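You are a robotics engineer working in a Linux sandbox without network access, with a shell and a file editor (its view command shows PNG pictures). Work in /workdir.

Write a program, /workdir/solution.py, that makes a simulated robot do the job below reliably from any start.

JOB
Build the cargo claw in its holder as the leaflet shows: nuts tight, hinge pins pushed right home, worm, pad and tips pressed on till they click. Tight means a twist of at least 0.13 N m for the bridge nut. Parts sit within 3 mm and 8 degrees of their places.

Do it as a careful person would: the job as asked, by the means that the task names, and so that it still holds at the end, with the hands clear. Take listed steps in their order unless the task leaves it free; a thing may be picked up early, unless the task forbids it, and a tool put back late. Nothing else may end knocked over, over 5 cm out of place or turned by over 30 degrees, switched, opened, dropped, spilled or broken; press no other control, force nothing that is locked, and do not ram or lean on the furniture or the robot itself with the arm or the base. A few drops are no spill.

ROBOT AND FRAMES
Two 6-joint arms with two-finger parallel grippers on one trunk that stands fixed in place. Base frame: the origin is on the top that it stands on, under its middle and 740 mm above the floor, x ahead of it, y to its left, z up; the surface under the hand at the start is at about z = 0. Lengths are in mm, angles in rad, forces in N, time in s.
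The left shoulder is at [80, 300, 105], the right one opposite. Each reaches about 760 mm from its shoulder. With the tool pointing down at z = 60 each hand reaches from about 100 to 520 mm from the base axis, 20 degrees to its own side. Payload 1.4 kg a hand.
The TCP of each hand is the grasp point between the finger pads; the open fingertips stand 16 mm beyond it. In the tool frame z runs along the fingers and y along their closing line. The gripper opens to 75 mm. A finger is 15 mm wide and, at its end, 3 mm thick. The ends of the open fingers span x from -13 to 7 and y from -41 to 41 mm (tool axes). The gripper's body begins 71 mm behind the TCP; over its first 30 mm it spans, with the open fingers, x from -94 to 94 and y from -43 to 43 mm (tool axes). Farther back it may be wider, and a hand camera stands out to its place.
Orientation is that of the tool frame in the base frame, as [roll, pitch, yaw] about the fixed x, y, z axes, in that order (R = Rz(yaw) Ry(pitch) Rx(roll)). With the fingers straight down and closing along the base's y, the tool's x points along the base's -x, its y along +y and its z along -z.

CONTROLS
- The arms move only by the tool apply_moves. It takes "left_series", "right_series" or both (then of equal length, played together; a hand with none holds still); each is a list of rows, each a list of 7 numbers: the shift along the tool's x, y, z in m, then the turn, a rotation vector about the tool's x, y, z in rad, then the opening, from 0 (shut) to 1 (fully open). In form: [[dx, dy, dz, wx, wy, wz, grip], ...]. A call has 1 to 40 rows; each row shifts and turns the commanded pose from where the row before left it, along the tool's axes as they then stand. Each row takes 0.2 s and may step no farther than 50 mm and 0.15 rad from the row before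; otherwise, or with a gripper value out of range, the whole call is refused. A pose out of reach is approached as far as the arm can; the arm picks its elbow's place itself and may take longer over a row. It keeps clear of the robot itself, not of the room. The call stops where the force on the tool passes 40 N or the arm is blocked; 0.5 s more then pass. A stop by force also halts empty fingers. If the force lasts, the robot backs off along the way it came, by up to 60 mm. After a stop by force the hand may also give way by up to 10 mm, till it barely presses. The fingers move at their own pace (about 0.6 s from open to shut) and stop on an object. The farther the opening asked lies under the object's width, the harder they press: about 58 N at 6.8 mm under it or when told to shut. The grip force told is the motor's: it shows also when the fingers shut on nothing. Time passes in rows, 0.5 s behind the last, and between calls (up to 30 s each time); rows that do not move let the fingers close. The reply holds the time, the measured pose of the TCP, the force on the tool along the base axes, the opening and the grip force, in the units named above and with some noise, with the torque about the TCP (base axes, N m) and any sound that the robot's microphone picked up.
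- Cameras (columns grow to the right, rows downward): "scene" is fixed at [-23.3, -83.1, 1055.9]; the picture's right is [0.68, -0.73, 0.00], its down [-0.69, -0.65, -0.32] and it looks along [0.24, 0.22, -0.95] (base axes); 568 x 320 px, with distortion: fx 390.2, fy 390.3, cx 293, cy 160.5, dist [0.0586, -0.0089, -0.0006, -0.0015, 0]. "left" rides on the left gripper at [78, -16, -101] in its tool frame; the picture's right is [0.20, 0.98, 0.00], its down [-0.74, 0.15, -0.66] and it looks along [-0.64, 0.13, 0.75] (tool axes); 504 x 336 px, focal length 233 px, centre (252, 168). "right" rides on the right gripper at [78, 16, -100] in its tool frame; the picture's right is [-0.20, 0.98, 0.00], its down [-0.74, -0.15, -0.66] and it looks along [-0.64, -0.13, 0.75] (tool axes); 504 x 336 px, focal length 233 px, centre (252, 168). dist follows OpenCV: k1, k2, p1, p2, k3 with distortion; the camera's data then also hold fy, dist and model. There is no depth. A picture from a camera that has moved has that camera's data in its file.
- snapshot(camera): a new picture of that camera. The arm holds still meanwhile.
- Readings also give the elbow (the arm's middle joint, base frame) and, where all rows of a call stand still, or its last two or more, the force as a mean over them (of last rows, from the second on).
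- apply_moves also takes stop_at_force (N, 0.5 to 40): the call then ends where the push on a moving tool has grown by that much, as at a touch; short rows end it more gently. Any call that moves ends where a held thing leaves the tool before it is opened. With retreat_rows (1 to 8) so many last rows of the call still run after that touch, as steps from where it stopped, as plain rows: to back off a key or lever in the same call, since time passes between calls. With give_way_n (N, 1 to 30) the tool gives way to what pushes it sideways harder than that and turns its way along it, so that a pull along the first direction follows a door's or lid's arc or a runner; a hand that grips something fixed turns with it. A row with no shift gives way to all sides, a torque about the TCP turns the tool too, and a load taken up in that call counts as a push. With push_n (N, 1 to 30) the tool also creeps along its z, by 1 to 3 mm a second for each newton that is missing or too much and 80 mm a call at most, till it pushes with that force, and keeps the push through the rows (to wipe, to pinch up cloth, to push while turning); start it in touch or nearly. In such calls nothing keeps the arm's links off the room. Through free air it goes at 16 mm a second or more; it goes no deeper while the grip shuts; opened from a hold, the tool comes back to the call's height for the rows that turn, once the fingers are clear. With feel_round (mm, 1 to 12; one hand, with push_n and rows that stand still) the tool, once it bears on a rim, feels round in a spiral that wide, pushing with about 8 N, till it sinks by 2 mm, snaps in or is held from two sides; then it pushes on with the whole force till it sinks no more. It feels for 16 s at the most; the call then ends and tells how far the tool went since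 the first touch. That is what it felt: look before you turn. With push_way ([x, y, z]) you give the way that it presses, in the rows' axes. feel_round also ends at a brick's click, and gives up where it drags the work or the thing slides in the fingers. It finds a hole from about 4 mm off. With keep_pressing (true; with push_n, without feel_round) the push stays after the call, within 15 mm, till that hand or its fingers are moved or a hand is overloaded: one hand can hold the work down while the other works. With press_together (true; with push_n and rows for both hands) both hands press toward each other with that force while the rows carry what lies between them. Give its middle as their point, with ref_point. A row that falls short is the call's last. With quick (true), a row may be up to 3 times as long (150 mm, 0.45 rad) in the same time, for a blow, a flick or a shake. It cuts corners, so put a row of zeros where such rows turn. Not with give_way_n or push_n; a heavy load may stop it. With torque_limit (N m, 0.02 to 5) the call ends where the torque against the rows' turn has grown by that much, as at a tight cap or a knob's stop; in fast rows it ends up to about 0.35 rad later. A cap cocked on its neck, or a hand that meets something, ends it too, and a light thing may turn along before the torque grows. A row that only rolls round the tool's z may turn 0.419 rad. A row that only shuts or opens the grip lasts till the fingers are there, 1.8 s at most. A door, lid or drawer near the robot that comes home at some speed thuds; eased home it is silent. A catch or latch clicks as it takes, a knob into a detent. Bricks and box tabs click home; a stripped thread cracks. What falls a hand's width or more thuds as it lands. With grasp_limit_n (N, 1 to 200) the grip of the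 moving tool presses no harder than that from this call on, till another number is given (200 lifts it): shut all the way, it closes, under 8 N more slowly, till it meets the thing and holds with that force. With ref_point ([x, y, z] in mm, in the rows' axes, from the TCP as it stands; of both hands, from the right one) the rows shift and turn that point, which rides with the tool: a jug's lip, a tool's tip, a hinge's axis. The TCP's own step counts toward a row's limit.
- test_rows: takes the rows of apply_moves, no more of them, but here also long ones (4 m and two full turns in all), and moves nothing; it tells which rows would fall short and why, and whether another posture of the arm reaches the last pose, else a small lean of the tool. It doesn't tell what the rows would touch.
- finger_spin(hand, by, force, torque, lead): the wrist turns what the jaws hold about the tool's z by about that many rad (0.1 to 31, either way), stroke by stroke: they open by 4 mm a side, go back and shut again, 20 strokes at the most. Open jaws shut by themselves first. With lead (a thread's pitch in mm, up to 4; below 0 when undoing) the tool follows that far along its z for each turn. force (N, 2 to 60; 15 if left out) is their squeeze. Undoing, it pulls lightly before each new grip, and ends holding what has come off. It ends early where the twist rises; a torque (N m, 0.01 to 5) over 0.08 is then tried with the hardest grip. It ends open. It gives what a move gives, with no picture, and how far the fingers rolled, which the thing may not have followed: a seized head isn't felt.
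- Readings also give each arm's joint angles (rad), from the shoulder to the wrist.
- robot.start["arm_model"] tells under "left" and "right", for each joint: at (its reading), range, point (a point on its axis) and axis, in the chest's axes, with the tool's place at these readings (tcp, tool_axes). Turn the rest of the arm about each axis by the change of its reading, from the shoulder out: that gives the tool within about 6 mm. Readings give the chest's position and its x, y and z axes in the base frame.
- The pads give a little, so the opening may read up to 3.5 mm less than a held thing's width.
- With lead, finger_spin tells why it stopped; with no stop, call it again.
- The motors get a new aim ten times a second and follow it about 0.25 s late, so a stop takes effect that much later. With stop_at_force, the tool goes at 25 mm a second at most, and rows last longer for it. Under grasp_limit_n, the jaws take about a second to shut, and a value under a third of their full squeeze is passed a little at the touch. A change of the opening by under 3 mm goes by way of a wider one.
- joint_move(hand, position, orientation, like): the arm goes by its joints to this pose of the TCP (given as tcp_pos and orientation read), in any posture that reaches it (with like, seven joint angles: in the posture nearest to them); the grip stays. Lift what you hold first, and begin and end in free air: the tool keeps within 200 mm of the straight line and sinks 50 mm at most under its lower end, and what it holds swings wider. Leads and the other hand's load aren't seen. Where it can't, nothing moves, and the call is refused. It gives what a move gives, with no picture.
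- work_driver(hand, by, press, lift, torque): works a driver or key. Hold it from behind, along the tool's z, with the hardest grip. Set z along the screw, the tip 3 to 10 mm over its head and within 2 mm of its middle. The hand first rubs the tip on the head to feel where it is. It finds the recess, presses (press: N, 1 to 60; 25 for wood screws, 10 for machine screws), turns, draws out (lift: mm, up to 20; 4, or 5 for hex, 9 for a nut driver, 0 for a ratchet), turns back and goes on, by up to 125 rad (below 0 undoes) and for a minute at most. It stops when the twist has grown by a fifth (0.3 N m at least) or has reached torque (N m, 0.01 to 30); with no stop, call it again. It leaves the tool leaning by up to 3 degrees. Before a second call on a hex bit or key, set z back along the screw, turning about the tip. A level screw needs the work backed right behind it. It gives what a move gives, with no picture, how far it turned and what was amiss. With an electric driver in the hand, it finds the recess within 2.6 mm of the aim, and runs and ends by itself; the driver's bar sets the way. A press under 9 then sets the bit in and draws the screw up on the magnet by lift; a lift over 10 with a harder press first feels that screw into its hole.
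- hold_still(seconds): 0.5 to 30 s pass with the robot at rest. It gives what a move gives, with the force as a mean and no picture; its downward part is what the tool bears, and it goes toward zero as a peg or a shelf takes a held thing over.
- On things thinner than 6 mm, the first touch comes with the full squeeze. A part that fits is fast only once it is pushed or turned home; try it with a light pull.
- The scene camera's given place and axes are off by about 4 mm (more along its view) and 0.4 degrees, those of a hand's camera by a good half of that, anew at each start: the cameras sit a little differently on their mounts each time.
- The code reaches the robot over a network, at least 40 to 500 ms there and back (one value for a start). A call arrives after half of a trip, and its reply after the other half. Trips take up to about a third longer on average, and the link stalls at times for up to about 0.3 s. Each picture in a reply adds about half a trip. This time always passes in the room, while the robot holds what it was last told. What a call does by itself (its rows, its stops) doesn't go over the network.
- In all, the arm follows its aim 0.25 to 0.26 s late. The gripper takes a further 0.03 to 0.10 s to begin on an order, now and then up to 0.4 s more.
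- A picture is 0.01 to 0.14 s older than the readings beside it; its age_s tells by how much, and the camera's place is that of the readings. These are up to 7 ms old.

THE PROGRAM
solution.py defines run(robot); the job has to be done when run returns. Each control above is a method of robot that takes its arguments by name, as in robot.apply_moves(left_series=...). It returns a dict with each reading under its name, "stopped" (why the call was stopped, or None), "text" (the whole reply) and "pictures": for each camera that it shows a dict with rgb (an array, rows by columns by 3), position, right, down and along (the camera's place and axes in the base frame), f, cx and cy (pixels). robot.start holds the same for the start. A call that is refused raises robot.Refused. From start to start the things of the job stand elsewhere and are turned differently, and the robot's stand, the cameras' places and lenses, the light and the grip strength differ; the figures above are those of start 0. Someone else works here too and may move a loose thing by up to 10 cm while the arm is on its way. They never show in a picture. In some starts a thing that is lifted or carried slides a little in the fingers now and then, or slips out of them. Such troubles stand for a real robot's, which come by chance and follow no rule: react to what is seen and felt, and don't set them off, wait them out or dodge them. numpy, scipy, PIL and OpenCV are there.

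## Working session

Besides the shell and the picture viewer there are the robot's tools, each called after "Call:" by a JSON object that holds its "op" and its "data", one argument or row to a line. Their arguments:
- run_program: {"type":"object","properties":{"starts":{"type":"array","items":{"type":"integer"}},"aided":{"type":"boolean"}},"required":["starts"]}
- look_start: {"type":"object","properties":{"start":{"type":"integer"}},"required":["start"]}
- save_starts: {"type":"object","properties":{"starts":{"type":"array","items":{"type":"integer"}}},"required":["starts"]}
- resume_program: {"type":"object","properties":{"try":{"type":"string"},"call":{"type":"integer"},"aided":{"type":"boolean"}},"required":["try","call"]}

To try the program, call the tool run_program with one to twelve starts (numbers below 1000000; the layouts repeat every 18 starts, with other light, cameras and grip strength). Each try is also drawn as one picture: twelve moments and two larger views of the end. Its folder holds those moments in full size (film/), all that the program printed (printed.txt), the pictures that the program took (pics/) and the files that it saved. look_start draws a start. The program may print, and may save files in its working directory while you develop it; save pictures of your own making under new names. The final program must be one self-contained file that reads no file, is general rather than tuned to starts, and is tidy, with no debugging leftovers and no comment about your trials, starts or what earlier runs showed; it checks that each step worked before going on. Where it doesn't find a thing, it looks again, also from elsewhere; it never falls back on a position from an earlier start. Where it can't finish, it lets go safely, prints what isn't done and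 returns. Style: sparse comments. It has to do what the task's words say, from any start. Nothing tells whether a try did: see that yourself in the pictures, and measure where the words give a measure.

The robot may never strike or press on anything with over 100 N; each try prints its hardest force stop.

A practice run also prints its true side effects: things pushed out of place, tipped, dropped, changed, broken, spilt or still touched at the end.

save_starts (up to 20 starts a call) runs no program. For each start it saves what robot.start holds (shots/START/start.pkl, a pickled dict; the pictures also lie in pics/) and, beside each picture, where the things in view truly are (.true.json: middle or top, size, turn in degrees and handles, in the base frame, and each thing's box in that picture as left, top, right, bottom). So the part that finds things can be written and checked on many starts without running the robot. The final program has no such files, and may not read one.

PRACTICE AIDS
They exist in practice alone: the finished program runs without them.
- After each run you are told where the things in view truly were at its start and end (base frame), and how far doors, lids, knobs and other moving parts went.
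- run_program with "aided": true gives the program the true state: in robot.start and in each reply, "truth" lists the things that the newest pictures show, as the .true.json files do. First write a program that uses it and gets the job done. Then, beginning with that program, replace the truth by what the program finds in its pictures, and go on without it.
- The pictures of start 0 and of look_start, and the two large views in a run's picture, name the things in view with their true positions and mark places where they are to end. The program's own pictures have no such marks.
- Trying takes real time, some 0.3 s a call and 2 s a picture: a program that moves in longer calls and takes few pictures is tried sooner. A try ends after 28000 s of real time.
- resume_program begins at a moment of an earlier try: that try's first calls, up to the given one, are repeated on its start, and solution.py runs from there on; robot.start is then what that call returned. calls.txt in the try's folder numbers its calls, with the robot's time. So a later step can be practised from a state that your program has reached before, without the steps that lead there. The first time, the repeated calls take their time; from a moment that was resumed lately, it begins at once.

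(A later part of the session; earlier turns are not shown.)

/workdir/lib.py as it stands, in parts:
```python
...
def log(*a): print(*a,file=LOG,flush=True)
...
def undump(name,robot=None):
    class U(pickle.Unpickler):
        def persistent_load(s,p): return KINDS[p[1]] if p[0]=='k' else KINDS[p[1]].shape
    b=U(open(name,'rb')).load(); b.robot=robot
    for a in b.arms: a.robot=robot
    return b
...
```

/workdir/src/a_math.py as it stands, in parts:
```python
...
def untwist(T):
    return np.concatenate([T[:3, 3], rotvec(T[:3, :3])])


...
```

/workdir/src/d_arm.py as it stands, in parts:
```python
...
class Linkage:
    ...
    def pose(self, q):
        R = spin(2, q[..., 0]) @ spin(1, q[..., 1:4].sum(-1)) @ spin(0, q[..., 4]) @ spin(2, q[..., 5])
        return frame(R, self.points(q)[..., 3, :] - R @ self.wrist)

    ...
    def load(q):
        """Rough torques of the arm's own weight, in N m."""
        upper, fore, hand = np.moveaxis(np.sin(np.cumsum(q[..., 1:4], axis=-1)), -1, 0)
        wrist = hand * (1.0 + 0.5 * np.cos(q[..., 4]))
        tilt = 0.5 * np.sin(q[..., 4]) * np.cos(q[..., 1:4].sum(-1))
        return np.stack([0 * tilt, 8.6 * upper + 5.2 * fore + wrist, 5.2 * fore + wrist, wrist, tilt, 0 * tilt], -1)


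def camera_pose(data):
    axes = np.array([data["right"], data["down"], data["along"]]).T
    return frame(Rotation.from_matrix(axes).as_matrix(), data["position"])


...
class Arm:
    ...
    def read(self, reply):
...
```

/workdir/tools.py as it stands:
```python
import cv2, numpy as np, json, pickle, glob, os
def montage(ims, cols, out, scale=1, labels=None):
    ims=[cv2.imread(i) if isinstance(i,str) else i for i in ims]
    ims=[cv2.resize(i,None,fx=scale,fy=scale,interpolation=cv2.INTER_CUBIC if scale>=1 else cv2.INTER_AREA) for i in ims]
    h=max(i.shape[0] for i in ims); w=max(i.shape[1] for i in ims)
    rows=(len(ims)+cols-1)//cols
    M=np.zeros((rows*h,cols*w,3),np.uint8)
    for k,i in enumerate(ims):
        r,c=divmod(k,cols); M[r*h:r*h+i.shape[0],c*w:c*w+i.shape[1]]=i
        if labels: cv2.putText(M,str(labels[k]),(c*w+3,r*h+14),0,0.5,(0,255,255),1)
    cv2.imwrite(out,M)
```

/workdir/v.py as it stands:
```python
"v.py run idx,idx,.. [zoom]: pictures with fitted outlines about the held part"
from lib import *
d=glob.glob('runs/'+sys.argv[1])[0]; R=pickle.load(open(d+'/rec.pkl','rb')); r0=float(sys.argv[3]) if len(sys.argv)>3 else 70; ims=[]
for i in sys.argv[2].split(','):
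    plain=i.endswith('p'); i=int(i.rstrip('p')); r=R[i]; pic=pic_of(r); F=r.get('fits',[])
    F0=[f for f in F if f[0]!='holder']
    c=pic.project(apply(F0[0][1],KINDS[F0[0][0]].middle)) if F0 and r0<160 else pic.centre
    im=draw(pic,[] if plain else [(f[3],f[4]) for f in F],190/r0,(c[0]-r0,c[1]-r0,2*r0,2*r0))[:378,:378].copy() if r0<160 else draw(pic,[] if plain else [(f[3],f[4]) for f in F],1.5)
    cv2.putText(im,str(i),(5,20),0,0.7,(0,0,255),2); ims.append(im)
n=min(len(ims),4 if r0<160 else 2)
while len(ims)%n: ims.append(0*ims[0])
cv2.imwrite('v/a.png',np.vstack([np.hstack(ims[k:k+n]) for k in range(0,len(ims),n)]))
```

```bash
cd /workdir && f(){ grep -n DESYNC runs/018_start$1/log.txt | head -$2 | cut -d: -f1 | while read n; do sed -n "$((n-$3)),$((n+$4))p" runs/018_start$1/log.txt | sed -E "s/np.float64//g; s/([0-9]\.[0-9])[0-9]+/\1/g; s/[][(),']/ /g; s/ +/ /g; s/-0\. /0 /g; s/([0-9])\. /\1 /g" | cut -c1-130; echo ---; done; }; f 9 1 8 22; f 16 2 7 4
```

```text
 #76 nut:0.6/2.3 
 crept 0.8 -2.0 -0.0 -1.3 0.1 0.4 
 #77 nut:0.6/2.8 
 nudge 7 -6 0 7.5 0 9.3 1.6 -10.4 12.7 4.3 -0.4 5.3 
 nudge 5.3 0 -6.4 0 0 0 7.9 2.9 -12.5 -0.5 1.7 -0.2 
 stroke 401 4.8 27 0.0 -0.1 0.0 0.6 0.7 1.3 15.8 29.9 true 298 -17 100 yaw 168.0 z 93.0 107.0 
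 crept 0.2 -2.2 -0.2 -0.5 -0.5 -3.4 
 nudge 0 -6.2 0 0 -12.9 -3.1 2.9 -12.7 17.2 -9.4 -10.5 -6.4 
 DESYNC
 nudge 0 0 -8.6 0 0 10.4 -0.7 1.8 -11.3 0.5 0.7 9.2 
 stroke 421 4.3 27 0.0 -0.0 0.0 0.6 1.8 3.2 15.8 26.0 true 298 -17 100 yaw -46.0 z 93.0 107.0 
 nudge 0 0 0 0 -21.4 -14.4 -0.3 0 1.8 -5.2 -22.2 -12.4 
 stroke 438 3.8 27 0.1 -0.1 0.0 0.6 0.8 2.6 15.8 31.0 true 298 -17 100 yaw -46.0 z 93.0 107.0 
 nudge 9.6 0 0 0 0 -36.9 8.8 -2.7 6 -2.5 -2.1 -34.1 
 stroke 455 3.3 27 0.0 -0.1 0.0 0.5 0.8 3.1 15.8 30.6 true 298 -17 100 yaw -46.0 z 93.0 107.0 
 nudge 15.9 0 0 0 8.5 7.8 11 -1.1 3.6 -3.7 1.8 1.9 
 stroke 472 2.8 27 0.2 -0.2 0.0 0.2 0.1 1.7 16.0 30.5 true 298 -17 100 yaw -46.0 z 93.0 107.0 
 crept 0.4 -2.0 -0.2 -0.2 0.2 -1.8 
 nudge 6 -3.2 0 -5.4 0 0 4.1 -8.2 11.8 -8.3 -1.8 -4.4 
 nudge 0 -3.3 0 -7.5 -2.9 0 -1.7 -2 1.3 -7.1 -9 0.8 
 stroke 491 2.4 27 0.0 -0.1 0.0 -0.2 1.2 1.3 15.8 30.6 true 299 -16 98 yaw 172.0 z 91.0 105.0 
 nudge 10.1 0 0 0 0 -3.1 9.4 0 2.9 -1.8 -2.5 -9.6 
 stroke 508 1.9 27 0.1 -0.2 0.0 -0.3 0.6 2.5 15.8 30.7 true 299 -16 98 yaw 172.0 z 91.0 105.0 
 nudge 11.1 0 0 0 0 -23.5 10.1 0.4 2.5 -4.7 -1 -22.6 
 stroke 525 1.4 27 0.1 -0.1 0.0 0.6 2.1 1.6 15.8 30.7 true 299 -16 98 yaw 172.0 z 91.0 105.0 
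 nudge 0 0 0 0 -17 -18.2 0.4 1.6 -0.9 -1.3 -17.9 -17 
 stroke 542 0.9 27 0.0 -0.0 0.0 1 0.7 3.4 16.0 29.8 true 299 -16 98 yaw 172.0 z 91.0 105.0 
 crept 0.4 -2.1 -0.3 -1.0 0.7 -3.8 
 nudge 13.4 0 0 0 10.3 12.4 9 -6.1 7.3 -4.3 1.3 15 
 twisted 22 0.1 0.1 0.0 
 twisted 23 0.2 -0.1 0.0 
---
 nudge 0 -4.6 0 0 -1.8 3.5 -1.5 -0.6 -3.3 3 -2 0.5 
 stroke 720 1.4 27 0.1 -0.1 0.0 1.8 2 1.6 15.9 31.4 true 352 -68 98 yaw -51.0 z 91.0 105.0 
 nudge 8.7 0 10 0 0 -24.5 9.7 1.2 1.3 3.8 -1.1 -22 
 nudge 0 5.1 0 0 2 20 -1.1 10.2 -0.2 2.7 3.2 17.1 
 stroke 739 0.9 27 0.0 -0.1 0.0 2 1.1 2.6 15.7 31.1 true 352 -68 98 yaw -51.0 z 91.0 105.0 
 crept 0.3 2.3 0.2 -1.2 -0.6 -5.1 
 nudge 0 4.2 0 0 -13.8 -29.2 0.1 11.8 -13.1 4.1 -15 -24.8 
 DESYNC
 nudge 0 0 5.6 0 -1.7 7.5 -0.5 -1.5 11.1 -1.9 -5 7 
 twisted 22 -0.0 -0.1 0.0 
 twisted 23 0.0 -0.1 0.0 
 twisted 24 -0.0 -0.1 0.0 
---
 travel left 14.9 
MOVE 931 finger right 3.5 373 131 60 -> 358 -37 52 lean 40 21 0 60 0 0 58.0 
 travel right 19.2 
 #97 finger:0.6/1.5 
 #98 finger:0.5/1.8 
 nudge 0 0 -10.6 3.9 13.5 7 1.2 5.5 -8.7 8.5 13.7 9.1 
 nudge 0 0 -7.9 0 3.6 0 0.4 1.8 -28.5 4.3 3.2 -1.7 
 DESYNC
 nudge 0 0 15.7 0 0 0 1.1 -1.1 12.8 0 -1.2 0.9 
 nudge -8 0 0 4.4 -18.9 0 -6.5 1.7 -2.5 3.4 -15.9 -0.1 
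 closing -0.6 -2.1 1.0 -0.0 -0.2 0.0 true 374 133 61 yaw 11.0 z 10.0 111.0 
 closed 11.1 53.3 -0.4 1 0.5 
---
```

```bash
cd /workdir && ls runs/018_start9 | head -20; ls runs/018_start9/pics | head -5; head -c 600 runs/018_start9/calls.txt; echo; cat $(ls runs/018_start9/pics/*.json | sed -n 5p); for d in runs/018_*; do echo -n "$(grep -c crept $d/log.txt) "; done
```

```text
bench.pkl
bench110.pkl
bench141.pkl
bench169.pkl
bench217.pkl
bench250.pkl
bench277.pkl
bench469.pkl
bench570.pkl
bench604.pkl
bench666.pkl
bench702.pkl
calls.txt
end.pkl
film
film.png
log.txt
mine
pics
printed.txt
000_left.json
000_left.png
000_right.json
000_right.png
000_scene.json
1 2.6 s apply_moves
2 4.6 s apply_moves
3 5.5 s apply_moves
4 5.6 s snapshot
5 6.9 s apply_moves
6 7.0 s snapshot
7 8.3 s apply_moves
8 8.3 s snapshot
9 11.0 s apply_moves
10 13.0 s apply_moves
11 14.0 s apply_moves
12 14.1 s snapshot
13 15.3 s apply_moves
14 15.4 s snapshot
15 16.7 s apply_moves
16 16.8 s snapshot
17 17.9 s joint_move
18 21.4 s apply_moves
19 22.2 s joint_move
20 22.2 s snapshot
21 27.0 s apply_moves
22 27.8 s joint_move
23 27.8 s snapshot
24 31.7 s apply_moves
25 32.7 s apply_moves
26 33.5 s joint_move
27 33.5 s snapshot
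28 35.8 s apply_moves
29 37.8 s apply_moves
30 38.6 s 
{"position": [151.4, 298.3, 332.6], "right": [-0.2983, 0.945, -0.1342], "down": [0.082, 0.1654, 0.9828], "along": [0.951, 0.2821, -0.1268], "f": 233.2, "cx": 252.0, "cy": 168.0, "age_s": 0.103}49 75 97 36 83 76 103 55 57 27 46 23 
```

```bash
cd /workdir && cat > t8.py <<'EOF'
from lib import *
import json
for n in (1,9,2,16):
    d=f'runs/018_start{n}'; R=pickle.load(open(d+'/rec.pkl','rb')); b=undump(d+'/end.pkl')
    J=sorted(glob.glob(d+'/pics/*.json'),key=lambda f:int(os.path.basename(f).split('_')[0])); J=[j for j in J if not os.path.basename(j).startswith('000')]
    print(n,len(R),len(J))
    for h,a in enumerate(b.arms):
        A=[];Y=[]
        for r,j in zip(R,J):
            if r['h']!=a.name: continue
            assert a.name in j
            T=a.link.pose(r['q'][h]); C=camera_pose(json.load(open(j))); s=untwist(inv(T)@C@inv(a.lens))
            if norm(s[:3])<1e-6: continue
            A.append(np.c_[np.eye(3),T[:3,:3].T]); Y.append(np.r_[s[:3],s[3:]*1000])
        if len(A)<8: continue
        Y=np.array(Y); A=np.vstack(A); x=np.linalg.lstsq(A,Y[:,:3].ravel(),rcond=None)[0]
        print(a.name,len(Y),'mean',Y.mean(0),'sd',Y.std(0),'fit',x,'res',(Y[:,:3].ravel()-A@x).reshape(-1,3).std(0))
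EOF
python t8.py
```

```text
1 303 303
right 223 mean [ 0.51  0.36 -0.2  -1.14  0.08 -0.5 ] sd [0.43 0.33 0.26 1.22 0.84 0.73] fit [ 0.88  0.9   0.2   0.35 -0.76  0.41] res [0.17 0.17 0.18]
9 147 147
left 104 mean [ 0.06 -0.33 -0.39  0.2   0.24 -1.08] sd [0.39 0.27 0.24 0.8  0.66 0.65] fit [-0.11 -0.62 -0.62  0.13  0.46 -0.39] res [0.16 0.15 0.18]
right 18 mean [ 0.13 -0.13 -0.04 -0.5   0.57  0.51] sd [0.39 0.18 0.2  0.51 0.98 0.6 ] fit [ 0.48 -0.88  0.05  0.27  0.84  0.26] res [0.16 0.16 0.16]
2 195 195
left 26 mean [-0.13  0.37  0.22 -0.74 -0.02 -0.36] sd [0.2  0.36 0.17 0.67 0.72 0.66] fit [-0.08  0.5  -0.31  0.25 -0.4  -0.46] res [0.14 0.15 0.15]
right 112 mean [ 0.54  0.12 -0.47 -1.12  0.79 -0.74] sd [0.38 0.3  0.23 0.71 0.67 0.62] fit [ 0.86  0.69 -0.02  0.33 -0.69  0.5 ] res [0.17 0.17 0.16]
16 235 235
left 36 mean [-0.38  0.21  0.59  0.08 -0.36 -0.72] sd [0.3  0.28 0.27 0.68 0.65 0.56] fit [-0.75  0.65  0.24 -0.36 -0.55 -0.4 ] res [0.17 0.2  0.19]
right 94 mean [ 0.38  0.57 -0.05 -0.39  0.5  -0.73] sd [0.42 0.32 0.29 0.7  0.68 0.57] fit [ 0.14  1.15  0.77 -0.52 -0.84  0.61] res [0.17 0.17 0.16]
```

```bash
cd /workdir && cat > t8.py <<'EOF'
from lib import *
import json
tot=0;big=[]
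for d in sorted(glob.glob('runs/018_*')):
    R=pickle.load(open(d+'/rec.pkl','rb')); b=undump(d+'/end.pkl')
    J=sorted(glob.glob(d+'/pics/*.json'),key=lambda f:int(os.path.basename(f).split('_')[0])); J=[j for j in J if not os.path.basename(j).startswith('000')]
    CR=[np.array(re.findall(r'-?\d+\.\d*(?:e[-+]\d+)?',l),float)/[1,1,1,1000,1000,1000] for l in open(d+'/log.txt') if 'crept' in l]
    D={a.name:[] for a in b.arms}
    for r,j in zip(R,J):
        h=int(r['h']=='right'); a=b.arms[h]
        T=a.link.pose(r['q'][h]); C=camera_pose(json.load(open(j))); s=untwist(inv(T)@C@inv(a.lens))
        if norm(s[:3])<1e-6 and D[a.name] and CR: s=CR.pop(0)
        D[a.name].append((T,s,r['tag']))
    for nm,L in D.items():
        if len(L)<30: continue
        A=np.array([np.c_[np.eye(3),T[:3,:3].T] for T,_,_ in L]); Y=np.array([s for _,s,_ in L]); w=np.ones(len(L),bool); o=[]
        for _ in range(3):
            x=np.linalg.lstsq(A[w].reshape(-1,6),Y[w,:3].ravel(),rcond=None)[0]; e=Y[:,:3]-A@x; w=norm(e,axis=1)<0.8
        y=np.linalg.lstsq(A[w].reshape(-1,6),Y[w,3:].ravel(),rcond=None)[0]; er=(Y[:,3:]-A@y)*1000
        print(d[-7:],nm,len(L),len(CR),x[3:],y[3:]*1000,'res',e[w].std().round(2),er[w].std().round(2),[(L[i][2],round(float(norm(e[i])),1),round(float(norm(er[i])))) for i in np.flatnonzero(~w|(norm(er,axis=1)>3))][:6])
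EOF
python t8.py
```

```text
_start0 left 215 0 [ 0.06  0.44 -0.36] [-0.46 -0.83 -0.15] res 0.19 1.23 [('look', 0.8, 2), ('sight', 4.0, 19), ('tighten', 0.6, 8), ('tighten', 0.4, 10), ('tighten', 0.6, 10), ('tighten', 0.2, 13)]
_start0 right 42 0 [0.17 0.85 0.59] [-0.51 -0.81 -0.97] res 0.16 0.8 [('sight', 0.6, 3), ('sight', 0.9, 2), ('sight', 1.7, 3)]
_start1 right 299 0 [ 0.37 -0.83  0.62] [ 0.57 -1.11 -1.37] res 0.18 0.92 [('look', 0.9, 2), ('sight', 1.7, 7), ('tighten', 0.6, 7), ('tighten', 0.2, 8), ('tighten', 0.4, 7), ('tighten', 0.2, 5)]
start11 left 59 0 [ 0.42  0.19 -0.39] [-0.77  1.72  0.26] res 0.17 0.61 [('sight', 1.8, 4)]
start11 right 209 0 [0.8  0.37 0.65] [-0.61  1.62  0.06] res 0.17 0.8 [('tighten', 0.4, 5), ('tighten', 0.5, 4), ('tighten', 0.6, 4), ('tighten', 0.3, 6), ('tighten', 0.5, 6), ('tighten', 0.2, 5)]
start13 left 94 0 [ 0.45  0.54 -0.33] [ 0.23 -2.08  0.83] res 0.2 1.57 [('tighten', 0.3, 7), ('tighten', 0.3, 7), ('tighten', 0.4, 10), ('tighten', 0.6, 8), ('tighten', 0.4, 10), ('tighten', 0.6, 8)]
start13 right 166 0 [0.67 0.91 0.78] [ 0.38 -2.06  0.71] res 0.18 0.73 [('look', 0.9, 2), ('sight', 1.7, 5), ('sight', 1.0, 1), ('sight', 0.6, 3), ('sight', 1.0, 5), ('sight', 4.5, 13)]
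start14 left 96 0 [ 0.07  0.7  -0.28] [ 1.33  0.09 -0.52] res 0.18 0.69 []
start14 right 156 0 [0.19 1.09 0.73] [ 1.15  0.07 -0.5 ] res 0.19 1.19 [('sight', 0.3, 3), ('tighten', 0.4, 8), ('tighten', 0.3, 8), ('tighten', 0.4, 7), ('tighten', 0.7, 8), ('tighten', 0.3, 8)]
start15 left 43 0 [ 0.48 -0.32 -0.54] [ 0.5  -0.44 -0.21] res 0.17 0.75 [('sight', 1.1, 3), ('sight', 1.2, 1)]
start15 right 145 0 [ 0.81 -0.76  0.76] [ 0.8  -0.03 -0.41] res 0.18 1.34 [('approach', 1.1, 2), ('tighten', 0.3, 9), ('tighten', 0.5, 9), ('tighten', 0.4, 11), ('tighten', 0.2, 10), ('tighten', 0.4, 8)]
start16 left 52 0 [-0.32 -0.51 -0.37] [0.07 0.28 0.23] res 0.18 0.62 [('sight', 1.9, 5)]
start16 right 183 0 [-0.58 -0.95  0.67] [0.19 0.33 0.6 ] res 0.18 0.82 [('tighten', 0.1, 4), ('tighten', 0.4, 5), ('tighten', 0.3, 7), ('tighten', 0.1, 4), ('tighten', 0.5, 6), ('tighten', 0.2, 4)]
_start2 right 168 0 [ 0.35 -0.74  0.6 ] [ 0.32  0.35 -0.72] res 0.17 1.01 [('tighten', 0.7, 7), ('tighten', 0.4, 7), ('tighten', 0.3, 6), ('tighten', 0.5, 9), ('tighten', 0.3, 6), ('tighten', 0.3, 7)]
_start3 left 83 0 [ 0.11 -0.3  -0.24] [1.81 0.05 0.63] res 0.19 0.66 []
_start3 right 167 0 [ 0.21 -0.71  0.66] [1.73 0.13 1.05] res 0.18 1.14 [('sight', 1.0, 3), ('sight', 0.2, 4), ('tighten', 0.2, 8), ('tighten', 0.4, 8), ('tighten', 0.4, 8), ('tighten', 0.6, 8)]
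_start5 left 73 0 [ 0.39 -0.12 -0.29] [-0.35  0.81  1.73] res 0.17 0.65 [('sight', 0.8, 3)]
_start5 right 181 0 [ 0.69 -0.24  0.48] [-0.42  0.82  1.68] res 0.17 1.09 [('tighten', 0.3, 8), ('tighten', 0.4, 8), ('tighten', 0.2, 7), ('tighten', 0.2, 8), ('tighten', 0.2, 7), ('tighten', 0.6, 9)]
_start7 left 43 0 [ 0.32 -0.25 -0.39] [ 0.69  0.23 -0.05] res 0.16 0.61 []
_start7 right 191 0 [ 0.62 -0.6   0.55] [0.73 0.31 0.13] res 0.16 0.79 [('approach', 0.6, 3), ('tighten', 0.1, 4), ('tighten', 0.3, 5), ('tighten', 0.3, 5), ('tighten', 0.2, 6), ('tighten', 0.2, 4)]
_start9 left 114 0 [ 0.14  0.48 -0.4 ] [-0.25  0.49  0.51] res 0.16 0.67 [('sight', 0.8, 3)]
_start9 right 33 0 [0.31 0.95 0.45] [-0.32  0.4   1.  ] res 0.15 1.25 [('tighten', 0.2, 3), ('tighten', 0.2, 4), ('tighten', 0.2, 4), ('tighten', 0.2, 6), ('tighten', 0.1, 6)]
```

```bash
cd /workdir && for n in 2 3 5 7 9 13 14 16; do echo "== $n"; awk '/^MOVE .* pin/{p=1} /^MOVE .* tip/{p=0} p' runs/018_start$n/log.txt | grep -E "^MOVE|SETBACK|  check|released|  learnt" | sed -E "s/np.float64//g; s/([0-9]\.[0-9])[0-9]+/\1/g; s/[][(),']/ /g; s/ +/ /g; s/-0\. /0 /g; s/([0-9])\. /\1 /g; s/released [0-9]+ pin//; s/ z [0-9. ]+//g" | awk '/^MOVE/{printf "\n%s %s lean%s x%s |", $2,$4,$14,$15; next} /learnt/{l=$4; n++; next} /check/{printf " tries %d last %s chk %s %s %s", n,l,$2,$3,$4; n=0; next} {printf "%s", $0}' | cut -c1-210; echo; done
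```

```text
== 2

1092 right lean5 x-21 | tries 1 last 0.1 chk 0.0 0.0 -0.0  False 0 0 0 0 0 0 true 367 -144 62 yaw 45.0
1151 right lean10 x-21 | tries 2 last 0.3 chk 0.0 0.0 0.0  False 0 0 0 0 0 0 true 284 -190 62 yaw -134.0
1214 right lean35 x-21 | tries 1 last -0.2 chk 0.8 0.8 1.0  True 0.0 0.1 0.1 -1.7 -1.2 0.4 true 349 -209 62 yaw -45.0
1278 right lean10 x-18 | tries 1 last -1.2 chk 0.8 0.8 -1.6  False 0 0 0 0 0 0 true 302 -126 63 yaw 135.0

== 3

1344 left lean10 x-14 |  True 0.5 -0.0 0 0 0 0.7 true 126 6 6 yaw 149.0
1399 right lean5 x-21 | tries 1 last -0.7 chk 0.0 0.0 0.0  False 0 0 0 0 0 0 true 317 6 62 yaw 45.0
1464 left lean20 x-14 |  True 0.7 -0.4 0 0 0 0.7 true 126 5 6 yaw 149.0
1508 right lean0 x-21 | tries 3 last 2.5 chk 0.0 0.0 0.0  False 0 0 0 0 0 0 true 233 -39 62 yaw -135.0
1571 right lean30 x-21 | tries 1 last -1.9 chk 0.7 0.7 0.3  True -0.2 -0.8 -0.2 -2.6 -1.6 0.9 true 298 -59 62 yaw -43.0
1644 left lean5 x-18 | tries 12 last 3.4 chk 0.8 0.8 -2.9  True 0.1 0.2 -0.1 -0.2 -1.0 0.6 true 252 25 62 yaw 136.0

== 5

1240 left lean0 x-14 |  True 0.2 0.1 0 0 0 0.0 true 126 -115 6 yaw 179.0
1301 right lean25 x-21 |SETBACK 1493 the pin does not go in  True -0.4 -0.8 0 0 0 1.5 true 389 -254 6 yaw 1.0
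1532 left lean30 x-14 |  True -0.1 -0.5 0 0 0 -1.5 true 125 -116 6 yaw -91.0
1571 left lean10 x-21 | tries 19 last -0.8 chk 0.8 0.8 -0.7  True 0.0 0.2 -0.0 -0.4 -0.6 0.3 true 367 6 62 yaw 46.0
1645 right lean30 x-18 | tries 4 last -1.4 chk 0.8 0.8 3.6  True -0.1 -0.1 -0.1 2.7 -2.3 0.6 true 348 -60 62 yaw -44.0
1759 right lean10 x-21 | tries 1 last 0.5 chk 0.0 0.0 -0.0  False 0 0 0 0 0 0 true 284 -40 62 yaw -134.0
1828 left lean5 x-18 | tries 1 last 1.2 chk 0.8 0.8 -2.1  True 0.1 0.0 -0.0 0.5 -0.6 -0.3 true 303 25 62 yaw 135.0

== 7

1125 left lean5 x-14 |  True -0.4 1.0 0 0 0 0.4 true 161 -79 6 yaw 150.0
1165 right lean5 x-21 | tries 1 last 2.1 chk 0.0 0.0 -0.0  False 0 0 0 0 0 0 true 368 -44 62 yaw 46.0
1227 right lean5 x-14 |SETBACK 1246 the pin cannot be seated as it is held  True 1.1 0.2 0 0 0 0.3 true 122 104 6 yaw -89.0
1260 right lean10 x-14 | tries 4 last 2.3 chk 0.8 0.8 -1.2  False 0 0 0 0 0 0 true 302 -26 63 yaw 136.0
1346 right lean5 x-21 | tries 4 last 1.1 chk 0.5 0.3 -10.4  False 0 0 0 0 0 0 true 284 -90 62 yaw -134.0
1413 right lean30 x-21 | tries 9 last 1.5 chk 0.7 0.7 9.4  False 0 0 0 0 0 0 true 347 -111 62 yaw -42.0

== 9

963 left lean5 x-21 | tries 1 last 0.4 chk 0.7 0.7 1.4  True 0.3 -0.1 0.2 -1.5 0.9 0.5 true 302 25 62 yaw 134.0
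1013 left lean10 x-18 | tries 1 last 2.1 chk 0.8 0.8 -1.2  True 0.2 -0.0 -0.1 2.1 -1.2 1.4 true 368 6 62 yaw 47.0
1063 left lean10 x-14 |  True 0.3 -0.1 0 0 0 -0.3 true 123 2 6 yaw -150.0
1112 left lean10 x-21 | tries 1 last 0.5 chk 0.8 0.8 5.2  False 0 0 0 0 0 0 true 347 -61 62 yaw -43.0
1152 left lean25 x-18 | tries 1 last -2.0 chk 0.8 0.8 0.7  True 0.0 0.1 0.0 2.1 -1.0 0.6 true 284 -41 62 yaw -134.0

== 13

1407 left lean20 x-14 |  True 0.2 -0.1 0 0 0 0.6 true 125 -95 6 yaw -61.0
1460 left lean10 x-21 | tries 3 last 0.7 chk 0.8 0.8 0.1  True 0.0 0.4 -0.0 -1.1 -0.3 -1.0 true 368 55 62 yaw 44.0
1525 left lean20 x-14 |  True 1.0 -0.3 0 0 0 0.3 true 124 -95 6 yaw -61.0
1577 right lean30 x-18 | tries 1 last 1.8 chk 0.7 0.7 7.6  False 0 0 0 0 0 0 true 345 -14 62 yaw -41.0
1644 left lean30 x-21 | tries 1 last -3.8 chk 0.8 0.8 0.3  True 0 0.1 0.0 -1.8 -1.4 0.9 true 284 10 62 yaw -135.0
1694 left lean5 x-18 | tries 2 last 2.3 chk 0.8 0.8 -2.2  True 0.2 0.2 -0.1 -0.4 -0.9 -0.8 true 302 75 62 yaw 134.0

== 14

1358 left lean20 x-14 |  True -0.6 0.2 0 0 0 -3.1 true 262 145 6 yaw -31.0
1404 left lean15 x-21 |SETBACK 1427 the pin cannot be seated as it is held  True -0.2 0.1 0 0 0 0.8 true 265 145 6 yaw 60.0
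1446 left lean15 x-21 | tries 1 last -0.0 chk 0.8 0.8 0.3  True -0.0 0.2 0.0 0.2 0.0 1.6 true 368 -44 62 yaw 47.0
1511 right lean5 x-18 | tries 6 last 2.0 chk 0.0 0.0 0.0  False 0 0 0 0 0 0 true 284 -90 63 yaw -136.0
1603 right lean35 x-21 | tries 1 last -2.3 chk 0.8 0.8 1.3  True -0.1 -0.3 -0.2 -1.1 -1.6 0.4 true 348 -109 62 yaw -45.0
1675 left lean0 x-18 |SETBACK 1684 the pin is not where it was
1684 left lean0 x-18 | tries 12 last 3.0 chk 0.8 0.8 0.8  True -0.0 0.0 0.0 -0.0 0.1 -0.6 true 304 -23 62 yaw 133.0

== 16

1147 right lean10 x-21 | tries 2 last 2.3 chk 0.7 0.4 -2.3  False 0 0 0 0 0 0 true 368 -44 62 yaw 46.0
1226 left lean0 x-14 |  True 0.2 0.5 0 0 0 -0.7 true 125 -33 6 yaw 180.0
1261 left lean30 x-21 | tries 1 last -4.0 chk 0.8 0.8 2.4  True -0.2 0.7 -0.1 -1.3 -1.4 0.9 true 284 -90 62 yaw -135.0
1318 right lean30 x-21 | tries 18 last 0.0 chk 0.8 0.8 0.8  True 0.0 -0.2 0.1 2.1 -1.9 0.1 true 349 -109 62 yaw -44.0
1528 left lean5 x-18 | tries 1 last 1.4 chk 0.8 0.7 -3.5  True 0.3 0.1 -0.2 0.5 -1.8 1.0 true 302 -26 62 yaw 136.0
```

```bash
cd /workdir && W=150 ./lg 018_start16 "^MOVE 1318" 75 "nudge|advance|crept|    align "
```

```text
MOVE 1318 pin right 3.4 249 52 6 -> 348 -111 64 lean 30 -21 0 3.8 0 0 18.8 
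 #151 pin:0.7/1.2 
 #152 pin:0.7/1.4 
 closing -0.7 -0.9 0.8 -0.3 -0.1 -0.2 true 250 53 6 yaw -83.0 z 0.0 12.0 
 closed 10.8 53.3 -1 -0.6 2.1 
 #153 pin:0.7/1.3 -17.4 0.0 14.1 
 carry 3.0 0.4 -0.2 2 0.8 -0.1 -0.2 38.2 10.0 0 0 19.4 
 #154 pin:0.7/1.0 holder:0.5/3.6 -17.4 -0.0 13.8 
 #155 pin:0.7/0.9 holder:0.6/2.3 -17.3 -0.1 13.7 
 aligned 1350 0 0.3 -0.0 26.5 true 325 -129 59 yaw -44.0 z 52.0 66.0 
 pressed True -0.2 -1.7 19.9 -0.2 -1 0.1 0
 pressed False -0.5 -8.8 19.9 -1.9 -2 -1.1 0
 pressed False -1.3 -10.7 22.3 -4.2 -5.1 -1.5 0
 #156 pin:0.7/0.7 holder:0.5/4.8! -17.4 -0.2 13.6 
 bearing -1.4 -10.5 22.3 1.0 1.4 1.8 20 50.3 159.5 true 333 -124 55 yaw -45.0 z 47.0 63.0 
 learnt -1.3 -8.3 23.0 
 #157 pin:0.7/1.3 holder:0.6/3.8 -16.5 -0.1 12.4 
 #158 pin:0.7/1.1 holder:0.6/3.2 -16.5 -0.1 12.5 
 aligned 1363 1 -0.4 -0.2 25.1 true 329 -127 62 yaw -44.0 z 54.0 69.0 
 pressed False -0.3 -0.1 21.0 -0.3 -0.9 -0.4 0
 pressed False -0.2 -2.2 23.2 -4.6 -4.2 -0.8 0
 #159 pin:0.7/1.1 holder:0.6/3.6 -16.4 -0.2 12.6 
 bearing 0.4 -1.2 22.3 0.3 0.8 0.8 4.8 44 561.1 true 332 -124 62 yaw -46.0 z 55.0 69.0 
 learnt 0.5 -0.9 22.9 
 #160 pin:0.8/1.0 holder:0.6/3.0 -16.0 -0.1 12.0 
 aligned 1371 2 -0.1 0.8 24.2 true 330 -126 63 yaw -44.0 z 55.0 70.0 
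 pressed False -0.4 1.2 21.2 -2 -2 2.6 0
 pressed False -1.5 0.3 21.9 -3.8 -5.2 1.5 0
 #161 pin:0.7/1.2 holder:0.6/4.2 -16.1 -0.2 12 
 bearing -0.2 1.1 21.6 0.3 0.8 0.5 8.2 56.5 935.1 true 334 -123 63 yaw -45.0 z 56.0 70.0 
 learnt -0.1 1.1 22.4 
 #162 pin:0.7/1.2 holder:0.6/2.2 -15.6 -0.1 11.5 
 aligned 1380 3 0.5 -0.0 27.2 true 330 -126 62 yaw -45.0 z 55.0 70.0 
 pressed False 0.8 -2.0 22.8 -1.4 -0.8 -0.4 0
 pressed False 0.4 -3.7 24.7 -4.3 -5.3 -1.2 0
 #163 pin:0.7/1.0 holder:0.6/3.4 -15.5 -0.2 11.6 
 bearing 0.8 -2.5 23.5 0.3 0.7 0.4 4.3 133 1333.1 true 332 -124 60 yaw -44.0 z 52.0 67.0 
 learnt 0.8 -2.4 23.4 
 #164 pin:0.7/1.0 holder:0.6/2.5 -15.7 -0.2 11.6 
 aligned 1385 4 -0.7 0.0 25.2 true 332 -126 62 yaw -44.0 z 55.0 70.0 
 pressed False -1.0 -0.9 22.5 -1.3 -2.5 0.4 0
 pressed False -1.9 -1.8 24.0 -3.8 -4.5 0.3 0
 #165 pin:0.8/1.1 holder:0.6/3.3 -15.6 -0.2 11.7 
 bearing -1.1 -1.9 23.6 0.3 0.7 0.3 4.1 147 1474.2 true 334 -125 60 yaw -44.0 z 53.0 68.0 
 learnt -1.1 -1.8 23.4 
 #166 pin:0.8/1.4 holder:0.6/3.2 -15.7 -0.3 11.8 
 aligned 1394 5 0.0 0.0 26.5 true 332 -126 64 yaw -44.0 z 56.0 71.0 
 pressed False 0.2 -2.2 22.4 -2.4 -0.5 0 0
 pressed False -0.0 -3.4 24.1 -3.3 -3.6 -0.8 0
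 #167 pin:0.7/1.1 holder:0.6/2.7 -15.7 -0.3 11.9 
 bearing 0.2 -2.6 23.3 0.3 0.7 0.3 3.9 144.1 1509.7 true 333 -124 60 yaw -44.0 z 53.0 68.0 
 learnt 0.2 -2.4 23.3 
 #168 pin:0.8/1.1 holder:0.5/2.0 -15.8 -0.2 12.0 
 #169 pin:0.8/1.2 holder:0.6/2.3 -15.7 -0.3 11.9 
 aligned 1404 0 -0.5 -0.2 25.3 true 329 -129 60 yaw -44.0 z 52.0 67.0 
 pressed False 0.0 -1.1 22.3 -0.7 -0.8 -0.2 0
 pressed False -0.3 -3.4 24.7 -4.6 -4.6 -1.1 0
 #170 pin:0.7/1.2 holder:0.5/3.2 -15.6 -0.3 11.9 
 bearing 0.4 -2.0 23.4 0.4 0.9 1.1 5 50.3 447.1 true 332 -124 60 yaw -46.0 z 53.0 67.0 
 learnt 0.4 -1.9 23.2 
 #171 pin:0.8/0.9 holder:0.6/2.7 -15.8 -0.3 12.0 
 aligned 1413 1 -0.2 -0.2 26.0 true 331 -125 62 yaw -44.0 z 55.0 69.0 
 pressed False 0.1 -2.5 22.1 -1.5 -1 -0.4 0
 pressed False -0.0 -3.5 22.9 -3.4 -2.5 -0.6 0
 #172 pin:0.8/1.0 holder:0.6/3.0 -15.9 -0.3 12.0 
 bearing 0.0 -3.2 22.9 0.3 0.8 0.5 4.8 97.2 1023.6 true 333 -125 59 yaw -44.0 z 52.0 66.0 
 learnt 0.0 -2.8 23.0 
 #173 pin:0.7/1.2 holder:0.5/2.2 -15.8 -0.3 11.9 
 aligned 1421 2 -0.1 0.6 26.6 true 331 -127 63 yaw -44.0 z 56.0 70.0 
 pressed False 0.2 -1.5 21.7 -1.3 -0.7 0 0
 pressed False -0.2 -3.2 23.9 -4.4 -4.8 0.1 0
 #174 pin:0.8/1.2 holder:0.6/2.5 -15.7 -0.3 12.0 
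 bearing 0.0 -2.7 23.1 0.3 0.8 0.4 4 118.8 1274.4 true 333 -125 59 yaw -44.0 z 52.0 66.0 
 learnt 0.0 -2.4 23.1 
 #175 pin:0.7/1.4 holder:0.5/2.3 -15.8 -0.3 11.9 
```

```bash
cd /workdir; grep -l feel_round *.py bak/*/* 2>/dev/null; python v.py 018_start16 154,155,157,158 110
```

```text
bak/src_1900/d_arm.py
```

View /workdir/v/a.png

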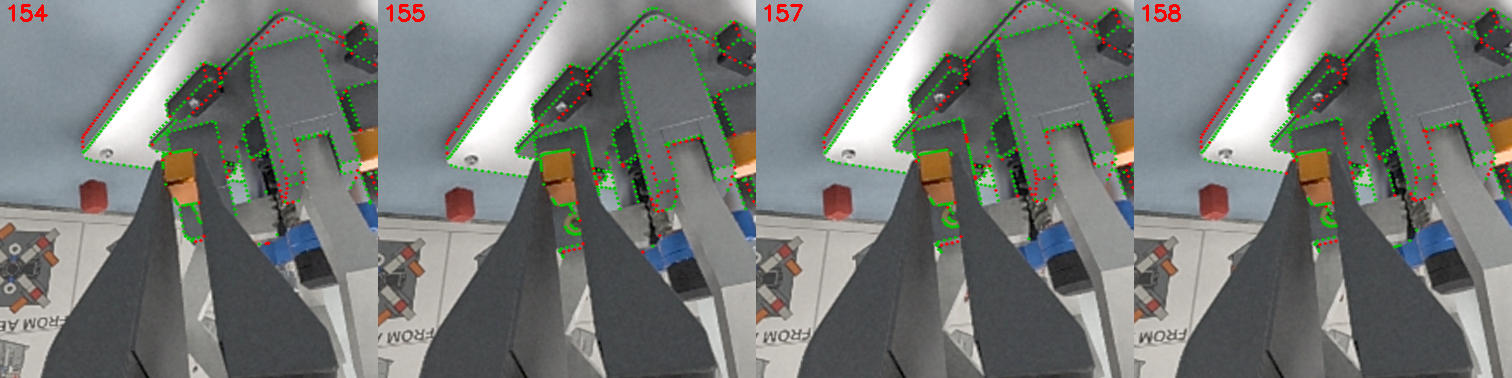

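```bash
cd /workdir && W=150 ./lg 018_start16 "^MOVE 1318" 58 "xxx" | tail -50; cat an8.py
```

```text
 carry 3.0 0.4 -0.2 2 0.8 -0.1 -0.2 38.2 10.0 0 0 19.4 
 crept 0.6 1.2 -0.1 -1.6 -0.9 -0.9 
 #154 pin:0.7/1.0 holder:0.5/3.6 -17.4 -0.0 13.8 
 crept 0.8 1.1 -0.4 0.7 0.6 0.1 
 #155 pin:0.7/0.9 holder:0.6/2.3 -17.3 -0.1 13.7 
 align 2.2 -4.0 29.3 0 0 0.0 0.3 -0.3 0 -1.3 -1.3 -0.6 
 nudge 0 -7.9 0 -14.8 5.2 5.9 -4.4 -6.7 -5 -18.8 8.1 3.3 
 align -1.3 1.4 23.9 0 0 0.2 -0.1 1.1 0.4 0.8 0.8 1 
 nudge 0 0 0 11.4 -2.9 0 1.7 -0.3 0.7 12.1 -1.1 3.8 
 align 0.3 -0.0 26.5 0 0 0.9 0.0 0.4 0.4 0.1 0 -0.3 
 aligned 1350 0 0.3 -0.0 26.5 true 325 -129 59 yaw -44.0 z 52.0 66.0 
 advance 0 14.7 0 -36 -12.4 0 0.4 19.6 0.2 -31.7 -6.9 -1.4 
 pressed True -0.2 -1.7 19.9 -0.2 -1 0.1 0
 pressed False -0.5 -8.8 19.9 -1.9 -2 -1.1 0
 pressed False -1.3 -10.7 22.3 -4.2 -5.1 -1.5 0
 #156 pin:0.7/0.7 holder:0.5/4.8! -17.4 -0.2 13.6 
 bearing -1.4 -10.5 22.3 1.0 1.4 1.8 20 50.3 159.5 true 333 -124 55 yaw -45.0 z 47.0 63.0 
 learnt -1.3 -8.3 23.0 
 align -1.3 -8.3 23.0 0 0 0.0 0.7 -0.9 0.3 -4.2 -5.1 -1.5 
 nudge 0 -31.3 0 17.8 -2.7 -5.1 -0.6 -29.9 -3.7 19.5 -6.9 -5.3 
 crept 0.9 1.0 -0.2 -1.2 1.2 -0.7 
 #157 pin:0.7/1.3 holder:0.6/3.8 -16.5 -0.1 12.4 
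 align 1.3 -0.9 26.5 0 0 0.3 0.4 -0.6 0.2 0.2 0.6 -1 
 nudge -8.3 0 0 -4.8 -9.8 -12.5 -11.2 5.2 -3.2 -11.5 -10.6 -14.8 
 align 0.3 0.5 23.2 0 0 0.9 -0.0 -0.0 -0.4 -0.6 1.3 0.3 
 nudge 0 0 0 5.7 4 5 2.8 0.9 -1 11.3 10.3 8.8 
 align -0.3 -0.8 25.8 0 0 0.6 0.5 -0.5 0.0 -1 0.3 -0.8 
 nudge -10.4 0 0 0 -20.7 -13.9 -7.8 -0.2 0.4 -0.4 -16.5 -11.4 
 crept 1.0 0.7 -0.4 -1.1 -0.3 -0.9 
 #158 pin:0.7/1.1 holder:0.6/3.2 -16.5 -0.1 12.5 
 align 1.0 -0.7 26.7 0 0 0.5 0.0 -0.8 -0.3 -0.1 -0.3 0.2 
 nudge 0 0 0 -6.7 3.1 0 -1 5.2 -4.6 -3.8 4.3 -1.2 
 align -0.4 -0.2 25.1 0 0 0.9 0.1 -0.5 -0.2 -0.3 0.5 0.1 
 aligned 1363 1 -0.4 -0.2 25.1 true 329 -127 62 yaw -44.0 z 54.0 69.0 
 advance 49.8 0 0 -30.1 77.5 47.2 52.2 0.2 -2.3 -16.1 79.3 47 
 pressed False -0.3 -0.1 21.0 -0.3 -0.9 -0.4 0
 pressed False -0.2 -2.2 23.2 -4.6 -4.2 -0.8 0
 crept 1.0 0.9 -0.2 0.2 -0.2 -1.5 
 #159 pin:0.7/1.1 holder:0.6/3.6 -16.4 -0.2 12.6 
 bearing 0.4 -1.2 22.3 0.3 0.8 0.8 4.8 44 561.1 true 332 -124 62 yaw -46.0 z 55.0 69.0 
 learnt 0.5 -0.9 22.9 
 align 0.5 -0.9 22.9 0 0.5 0.3 2.7 1 1.4 -4.6 -4.2 -0.8 
 nudge -53.8 0 0 8.1 -91 -52.3 -54.7 2.4 -4.4 10.9 -88.3 -51.2 
 crept 0.8 1.2 -0.3 -1.5 0.8 -0.8 
 #160 pin:0.8/1.0 holder:0.6/3.0 -16.0 -0.1 12.0 
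 align 0.9 0.2 25.5 0 0.5 0.6 0.0 -0.7 -0.3 0.2 0.7 -0.3 
 nudge 0 0 0 -2.3 4.3 0 -0.9 3.3 -3.1 -3.2 2.7 0.5 
 align -0.1 0.8 24.2 0 0.5 0.9 0.0 -0.5 -0.2 0.4 0.7 -0.5 
 aligned 1371 2 -0.1 0.8 24.2 true 330 -126 63 yaw -44.0 z 55.0 70.0 
 advance 43.8 0 0 -26.3 68.7 41.2 41.8 -0.5 -1.9 -13.8 67.1 41.8 
"error (true - estimate) of the held part at the last sight before the first touch, relative to the holder, in tool axes"
from lib import *
def true_holder(H): return shift(325.6 if H[0,3]>300 else 275.6,132.8+50*round((H[1,3]-132.8)/50))@turn_z(0.7)
MID={'pin':(-0.5,0,0),'finger':(-1.3,0,50.5)}
def errs(d,i,R):
    r=R[i]; name=r['fits'][0][0]; K=KINDS[name]; mid=np.array(MID.get(name,K.middle))
    H=[r['C']@U for k,U in r['items'] if k=='holder'][0]
    P=apply(r['fits'][0][1],K.middle); U=min((U for k,U in r['items'] if k==name),key=lambda U:norm(apply(U,K.middle)-P)); W=true_holder(H)@inv(H)@r['C']@U
    t=[t for t in r['truth'] or [] if SH.get(t['name'])==name and norm(t['centre']-apply(W,mid))<20]
    if not t: return
    e=t[0]['centre']-apply(W,mid); T=r['C']@inv(r['lens'])
    return e,e@T[:3,:3],angle(T[:3,2],-UP)
if __name__=='__main__':
  out={}
  for d in sorted(glob.glob('runs/'+sys.argv[1])):
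    R=pickle.load(open(d+'/rec.pkl','rb')); L=open(d+'/log.txt').read()
    for blk in L.split('\nMOVE')[1:]:
        if 'aligned' not in blk: continue
        pre=blk.split('aligned')[0]; ids=[int(x) for x in re.findall(r'#(\d+) \w+:[^\n]*holder',pre)][-2:]
        es=[e for e in (errs(d,i,R) for i in ids) if e]
        if es: out.setdefault(R[ids[-1]]['fits'][0][0],[]).append((d[-2:]+R[ids[-1]]['h'][0],ids[-1],np.mean([e[1] for e in es],0),es[0][2],blk.count('aligned')))
  for k,v in out.items():
    print(k,'mean',np.mean([x[2] for x in v],0).round(1),'sd',np.std([x[2] for x in v],0).round(1),'tries',[x[4] for x in v])
    if len(sys.argv)>2: print('    ','; '.join('%s#%d %s l%d'%(x[0],x[1],' '.join('%.1f'%y for y in x[2]),x[3]) for x in v))
```

```bash
cd /workdir && cat > an9.py <<'EOF'
from lib import *
num=lambda s:[float(x) for x in re.findall(r'-?\d+\.\d*',s)]
for d in sorted(glob.glob('runs/'+sys.argv[1])):
    L=open(d+'/log.txt').read()
    for blk in L.split('\nMOVE')[1:]:
        h=blk.split('\n')[0]
        if h.split()[1]!=sys.argv[2] or 'aligned' not in blk: continue
        tr=blk.split('  aligned')[1:]; o=[]
        for t in tr:
            a=num(t.split('\n')[0])[:3]; P=[num(l)[:3] for l in t.split('\n') if l.startswith('  pressed')]; b=[num(l)[:3] for l in t.split('\n') if l.startswith('  bearing')]
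            o.append((a,P,b))
        fm=lambda v:'%.1f,%.1f,%.0f'%tuple(v)
        a,P,b=o[-1]; rel=re.findall(r'released.*true (\[.*?\]) yaw (\S+) z (\[.*?\])',blk)
        print(d[-2:],h.split()[0],h.split()[2][0],re.findall(r'lean (\d+)',h)[0],'n%d'%len(o),'al',fm(a),'>',' '.join(fm(p) for p in P[:2]),'..',fm(P[-1]),'| seen',fm(b[0]) if b else '',rel[0][2] if rel else '')
EOF
python an9.py '018_*' pin
```

```text
t0 1406 l 0 n2 al -1.2,-0.1,5 > -0.9,-0.8,-0 -0.8,-0.0,-0 .. -0.6,1.1,2 | seen -0.6,1.1,2 [55.0, 70.0]
t1 1628 r 25 n1 al 0.0,0.3,26 > -0.5,-0.5,21 -1.4,-0.8,17 .. -1.6,-4.6,5 | seen -1.6,-3.8,5 [52.0, 71.0]
t1 1674 r 5 n2 al -0.6,0.1,4 > 0.2,-0.9,0 -1.3,-0.2,1 .. -0.6,-0.2,3 | seen -0.5,0.1,3 [55.0, 70.0]
t1 1746 r 10 n2 al 0.6,0.4,5 > -0.1,-0.1,0 0.4,-0.2,-1 .. 0.2,-1.3,3 | seen 0.3,-1.1,3 [55.0, 70.0]
t1 1844 r 5 n4 al -1.0,-1.3,6 > -0.6,-0.9,0 -0.6,-0.6,2 .. -0.5,0.2,4 | seen -0.3,0.6,3 [55.0, 70.0]
11 1542 r 25 n1 al -0.5,-0.5,27 > 1.4,-1.4,17 0.9,-1.3,10 .. 2.6,-2.6,1 | seen -0.5,-0.4,-0 [55.0, 70.0]
11 1651 r 10 n1 al -0.6,0.3,25 > -1.2,-0.4,22 -2.4,-0.1,18 .. -0.4,-3.7,3 | seen 0.8,-2.2,2 [55.0, 71.0]
11 1697 r 35 n18 al 0.1,-0.3,26 > 0.2,-3.2,22 0.2,-5.2,24 .. 0.2,-5.2,24 | seen 0.2,-5.2,24 
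13 1460 l 10 n3 al 0.7,0.5,24 > -0.5,-2.1,21 -0.4,-2.1,13 .. -1.4,-0.6,2 | seen 0.1,-1.8,1 [55.0, 70.0]
13 1577 r 30 n1 al -0.1,0.1,26 > 0.4,-0.5,20 -0.8,-1.4,19 .. 0.6,2.1,2 | seen 0.6,2.3,2 [52.0, 71.0]
13 1644 l 30 n1 al -0.0,0.4,27 > 0.0,-0.2,18 -0.0,-0.9,19 .. 0.1,1.4,-4 | seen 0.2,1.8,-4 [55.0, 70.0]
13 1694 l 5 n2 al 0.1,-0.7,5 > 0.4,-0.5,-1 -0.2,-1.1,2 .. -1.0,-1.3,4 | seen -1.0,-1.3,4 [55.0, 70.0]
14 1446 l 15 n1 al 0.2,0.1,25 > 0.5,-1.7,17 0.0,-1.1,8 .. 1.7,0.9,3 | seen -0.1,-1.5,1 [55.0, 70.0]
14 1511 r 5 n6 al -0.6,0.6,26 > -2.1,0.0,19 -1.6,-0.3,10 .. -1.3,-1.2,3 | seen 0.8,-0.7,3 [55.0, 70.0]
14 1603 r 35 n1 al 0.2,0.5,25 > 0.7,-1.1,20 0.3,-1.4,21 .. 0.3,1.1,-3 | seen 0.3,1.8,-3 [55.0, 70.0]
14 1684 l 0 n12 al -0.3,2.1,9 > 0.3,2.4,6 0.1,1.4,2 .. 2.0,0.8,3 | seen 2.0,0.8,3 [54.0, 70.0]
15 1528 r 0 n1 al -0.6,0.3,27 > 1.2,-0.6,18 0.6,-0.8,10 .. 1.8,-1.2,2 | seen 0.5,0.2,0 [55.0, 70.0]
16 1147 r 10 n2 al 0.3,-0.2,5 > -0.0,-0.3,1 -0.2,-0.1,1 .. 0.3,-0.3,3 | seen 0.3,-0.3,3 [55.0, 70.0]
16 1261 l 30 n1 al 0.4,0.3,25 > -0.8,0.9,19 0.2,-0.5,10 .. 2.2,0.7,-5 | seen 0.8,-0.1,-4 [55.0, 70.0]
16 1318 r 30 n18 al 0.1,0.4,27 > 0.3,0.9,23 0.2,1.3,18 .. 0.3,3.0,-1 | seen -0.7,2.4,-0 [55.0, 70.0]
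16 1528 l 5 n1 al 0.3,-0.2,27 > 0.4,0.0,20 0.1,-0.3,15 .. -0.1,-1.1,3 | seen -0.1,-1.3,3 [55.0, 70.0]
t2 1092 r 5 n1 al 0.2,0.1,26 > 0.8,-0.8,20 -0.2,-0.9,14 .. 1.6,-1.4,4 | seen -0.0,-0.1,0 [55.0, 70.0]
t2 1151 r 10 n2 al 0.2,-0.6,26 > 1.7,0.2,23 0.6,2.2,17 .. 3.6,-0.8,3 | seen 2.8,0.0,1 [55.0, 70.0]
t2 1214 r 35 n1 al -0.2,0.4,25 > 0.1,-0.1,21 1.4,-0.0,19 .. 2.5,-4.7,3 | seen 2.4,-3.9,3 [55.0, 70.0]
t2 1278 r 10 n1 al -0.3,0.2,27 > 0.7,0.8,22 -0.3,1.5,2 .. 3.5,2.2,4 | seen 3.4,2.3,2 [55.0, 70.0]
t3 1399 r 5 n1 al 0.4,-0.1,26 > 0.3,0.1,19 -0.4,-0.4,11 .. -1.4,-2.0,2 | seen -1.4,-2.0,2 [55.0, 70.0]
t3 1508 r 0 n3 al 1.3,0.1,26 > 1.3,-0.2,23 -0.7,1.5,13 .. -1.8,-0.5,4 | seen -2.6,-0.3,3 [55.0, 70.0]
t3 1571 r 30 n1 al 0.1,-0.2,26 > 0.2,-0.5,20 -0.5,-1.2,21 .. 0.5,1.9,-2 | seen 0.5,2.2,-2 [55.0, 70.0]
t3 1644 l 5 n12 al 1.2,-0.1,3 > 1.5,0.2,1 1.3,-0.1,1 .. -0.2,0.0,3 | seen -0.2,0.0,3 [55.0, 70.0]
t5 1301 r 25 n18 al 0.9,-1.4,26 > 0.6,-1.0,23 0.5,-2.1,24 .. 0.5,-2.1,24 | seen 0.9,-1.3,23 [0.0, 12.0]
t5 1571 l 10 n1 al -0.0,0.8,26 > -0.2,1.8,21 -0.6,2.5,3 .. 1.1,3.1,2 | seen -0.1,0.3,-1 [55.0, 70.0]
t5 1645 r 30 n4 al 0.1,-0.4,8 > 0.6,-1.5,3 0.2,-1.5,1 .. -1.1,0.9,-2 | seen -1.1,1.1,-2 [55.0, 70.0]
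t5 1759 r 10 n1 al 0.1,-0.8,26 > 0.0,-0.5,22 -2.7,-0.1,14 .. -4.1,-2.2,4 | seen -4.0,-1.5,2 [55.0, 70.0]
t5 1828 l 5 n1 al 0.1,0.5,27 > 0.5,0.5,18 0.4,0.3,9 .. 3.0,-0.3,2 | seen 3.0,-0.4,3 [55.0, 70.0]
t7 1165 r 5 n1 al 0.5,-0.6,25 > 0.3,-0.6,18 -0.9,0.1,10 .. -0.5,-0.5,2 | seen -0.5,-0.5,2 [55.0, 70.0]
t7 1260 r 10 n4 al 0.4,-1.0,7 > -0.6,-1.7,6 -0.6,-0.8,1 .. -1.9,0.1,4 | seen -1.9,0.1,4 [55.0, 70.0]
t7 1346 r 5 n4 al 0.7,0.8,25 > 0.8,0.7,21 1.7,0.3,13 .. 0.3,-1.2,4 | seen -0.4,-1.1,3 [55.0, 70.0]
t7 1413 r 30 n9 al 0.6,0.8,5 > 1.9,-0.2,6 1.6,-0.6,6 .. 1.1,2.3,1 | seen 1.1,2.5,1 [54.0, 70.0]
t9 963 l 5 n1 al -0.5,0.6,27 > -0.7,1.2,21 -0.6,0.7,19 .. 0.8,-0.8,1 | seen 0.7,-0.4,1 [55.0, 70.0]
t9 1013 l 10 n1 al 0.8,-0.5,26 > 0.6,0.0,20 0.3,1.0,14 .. 2.0,2.1,2 | seen 2.2,2.0,2 [55.0, 70.0]
t9 1112 l 10 n1 al -0.5,-0.1,24 > -0.3,-0.8,21 0.7,1.4,1 .. 3.2,0.2,3 | seen 0.3,1.3,1 [54.0, 70.0]
t9 1152 l 25 n1 al -0.6,0.3,25 > -0.5,0.7,20 -0.1,-0.3,12 .. 0.4,1.0,-2 | seen 0.3,1.4,-2 [55.0, 70.0]
```

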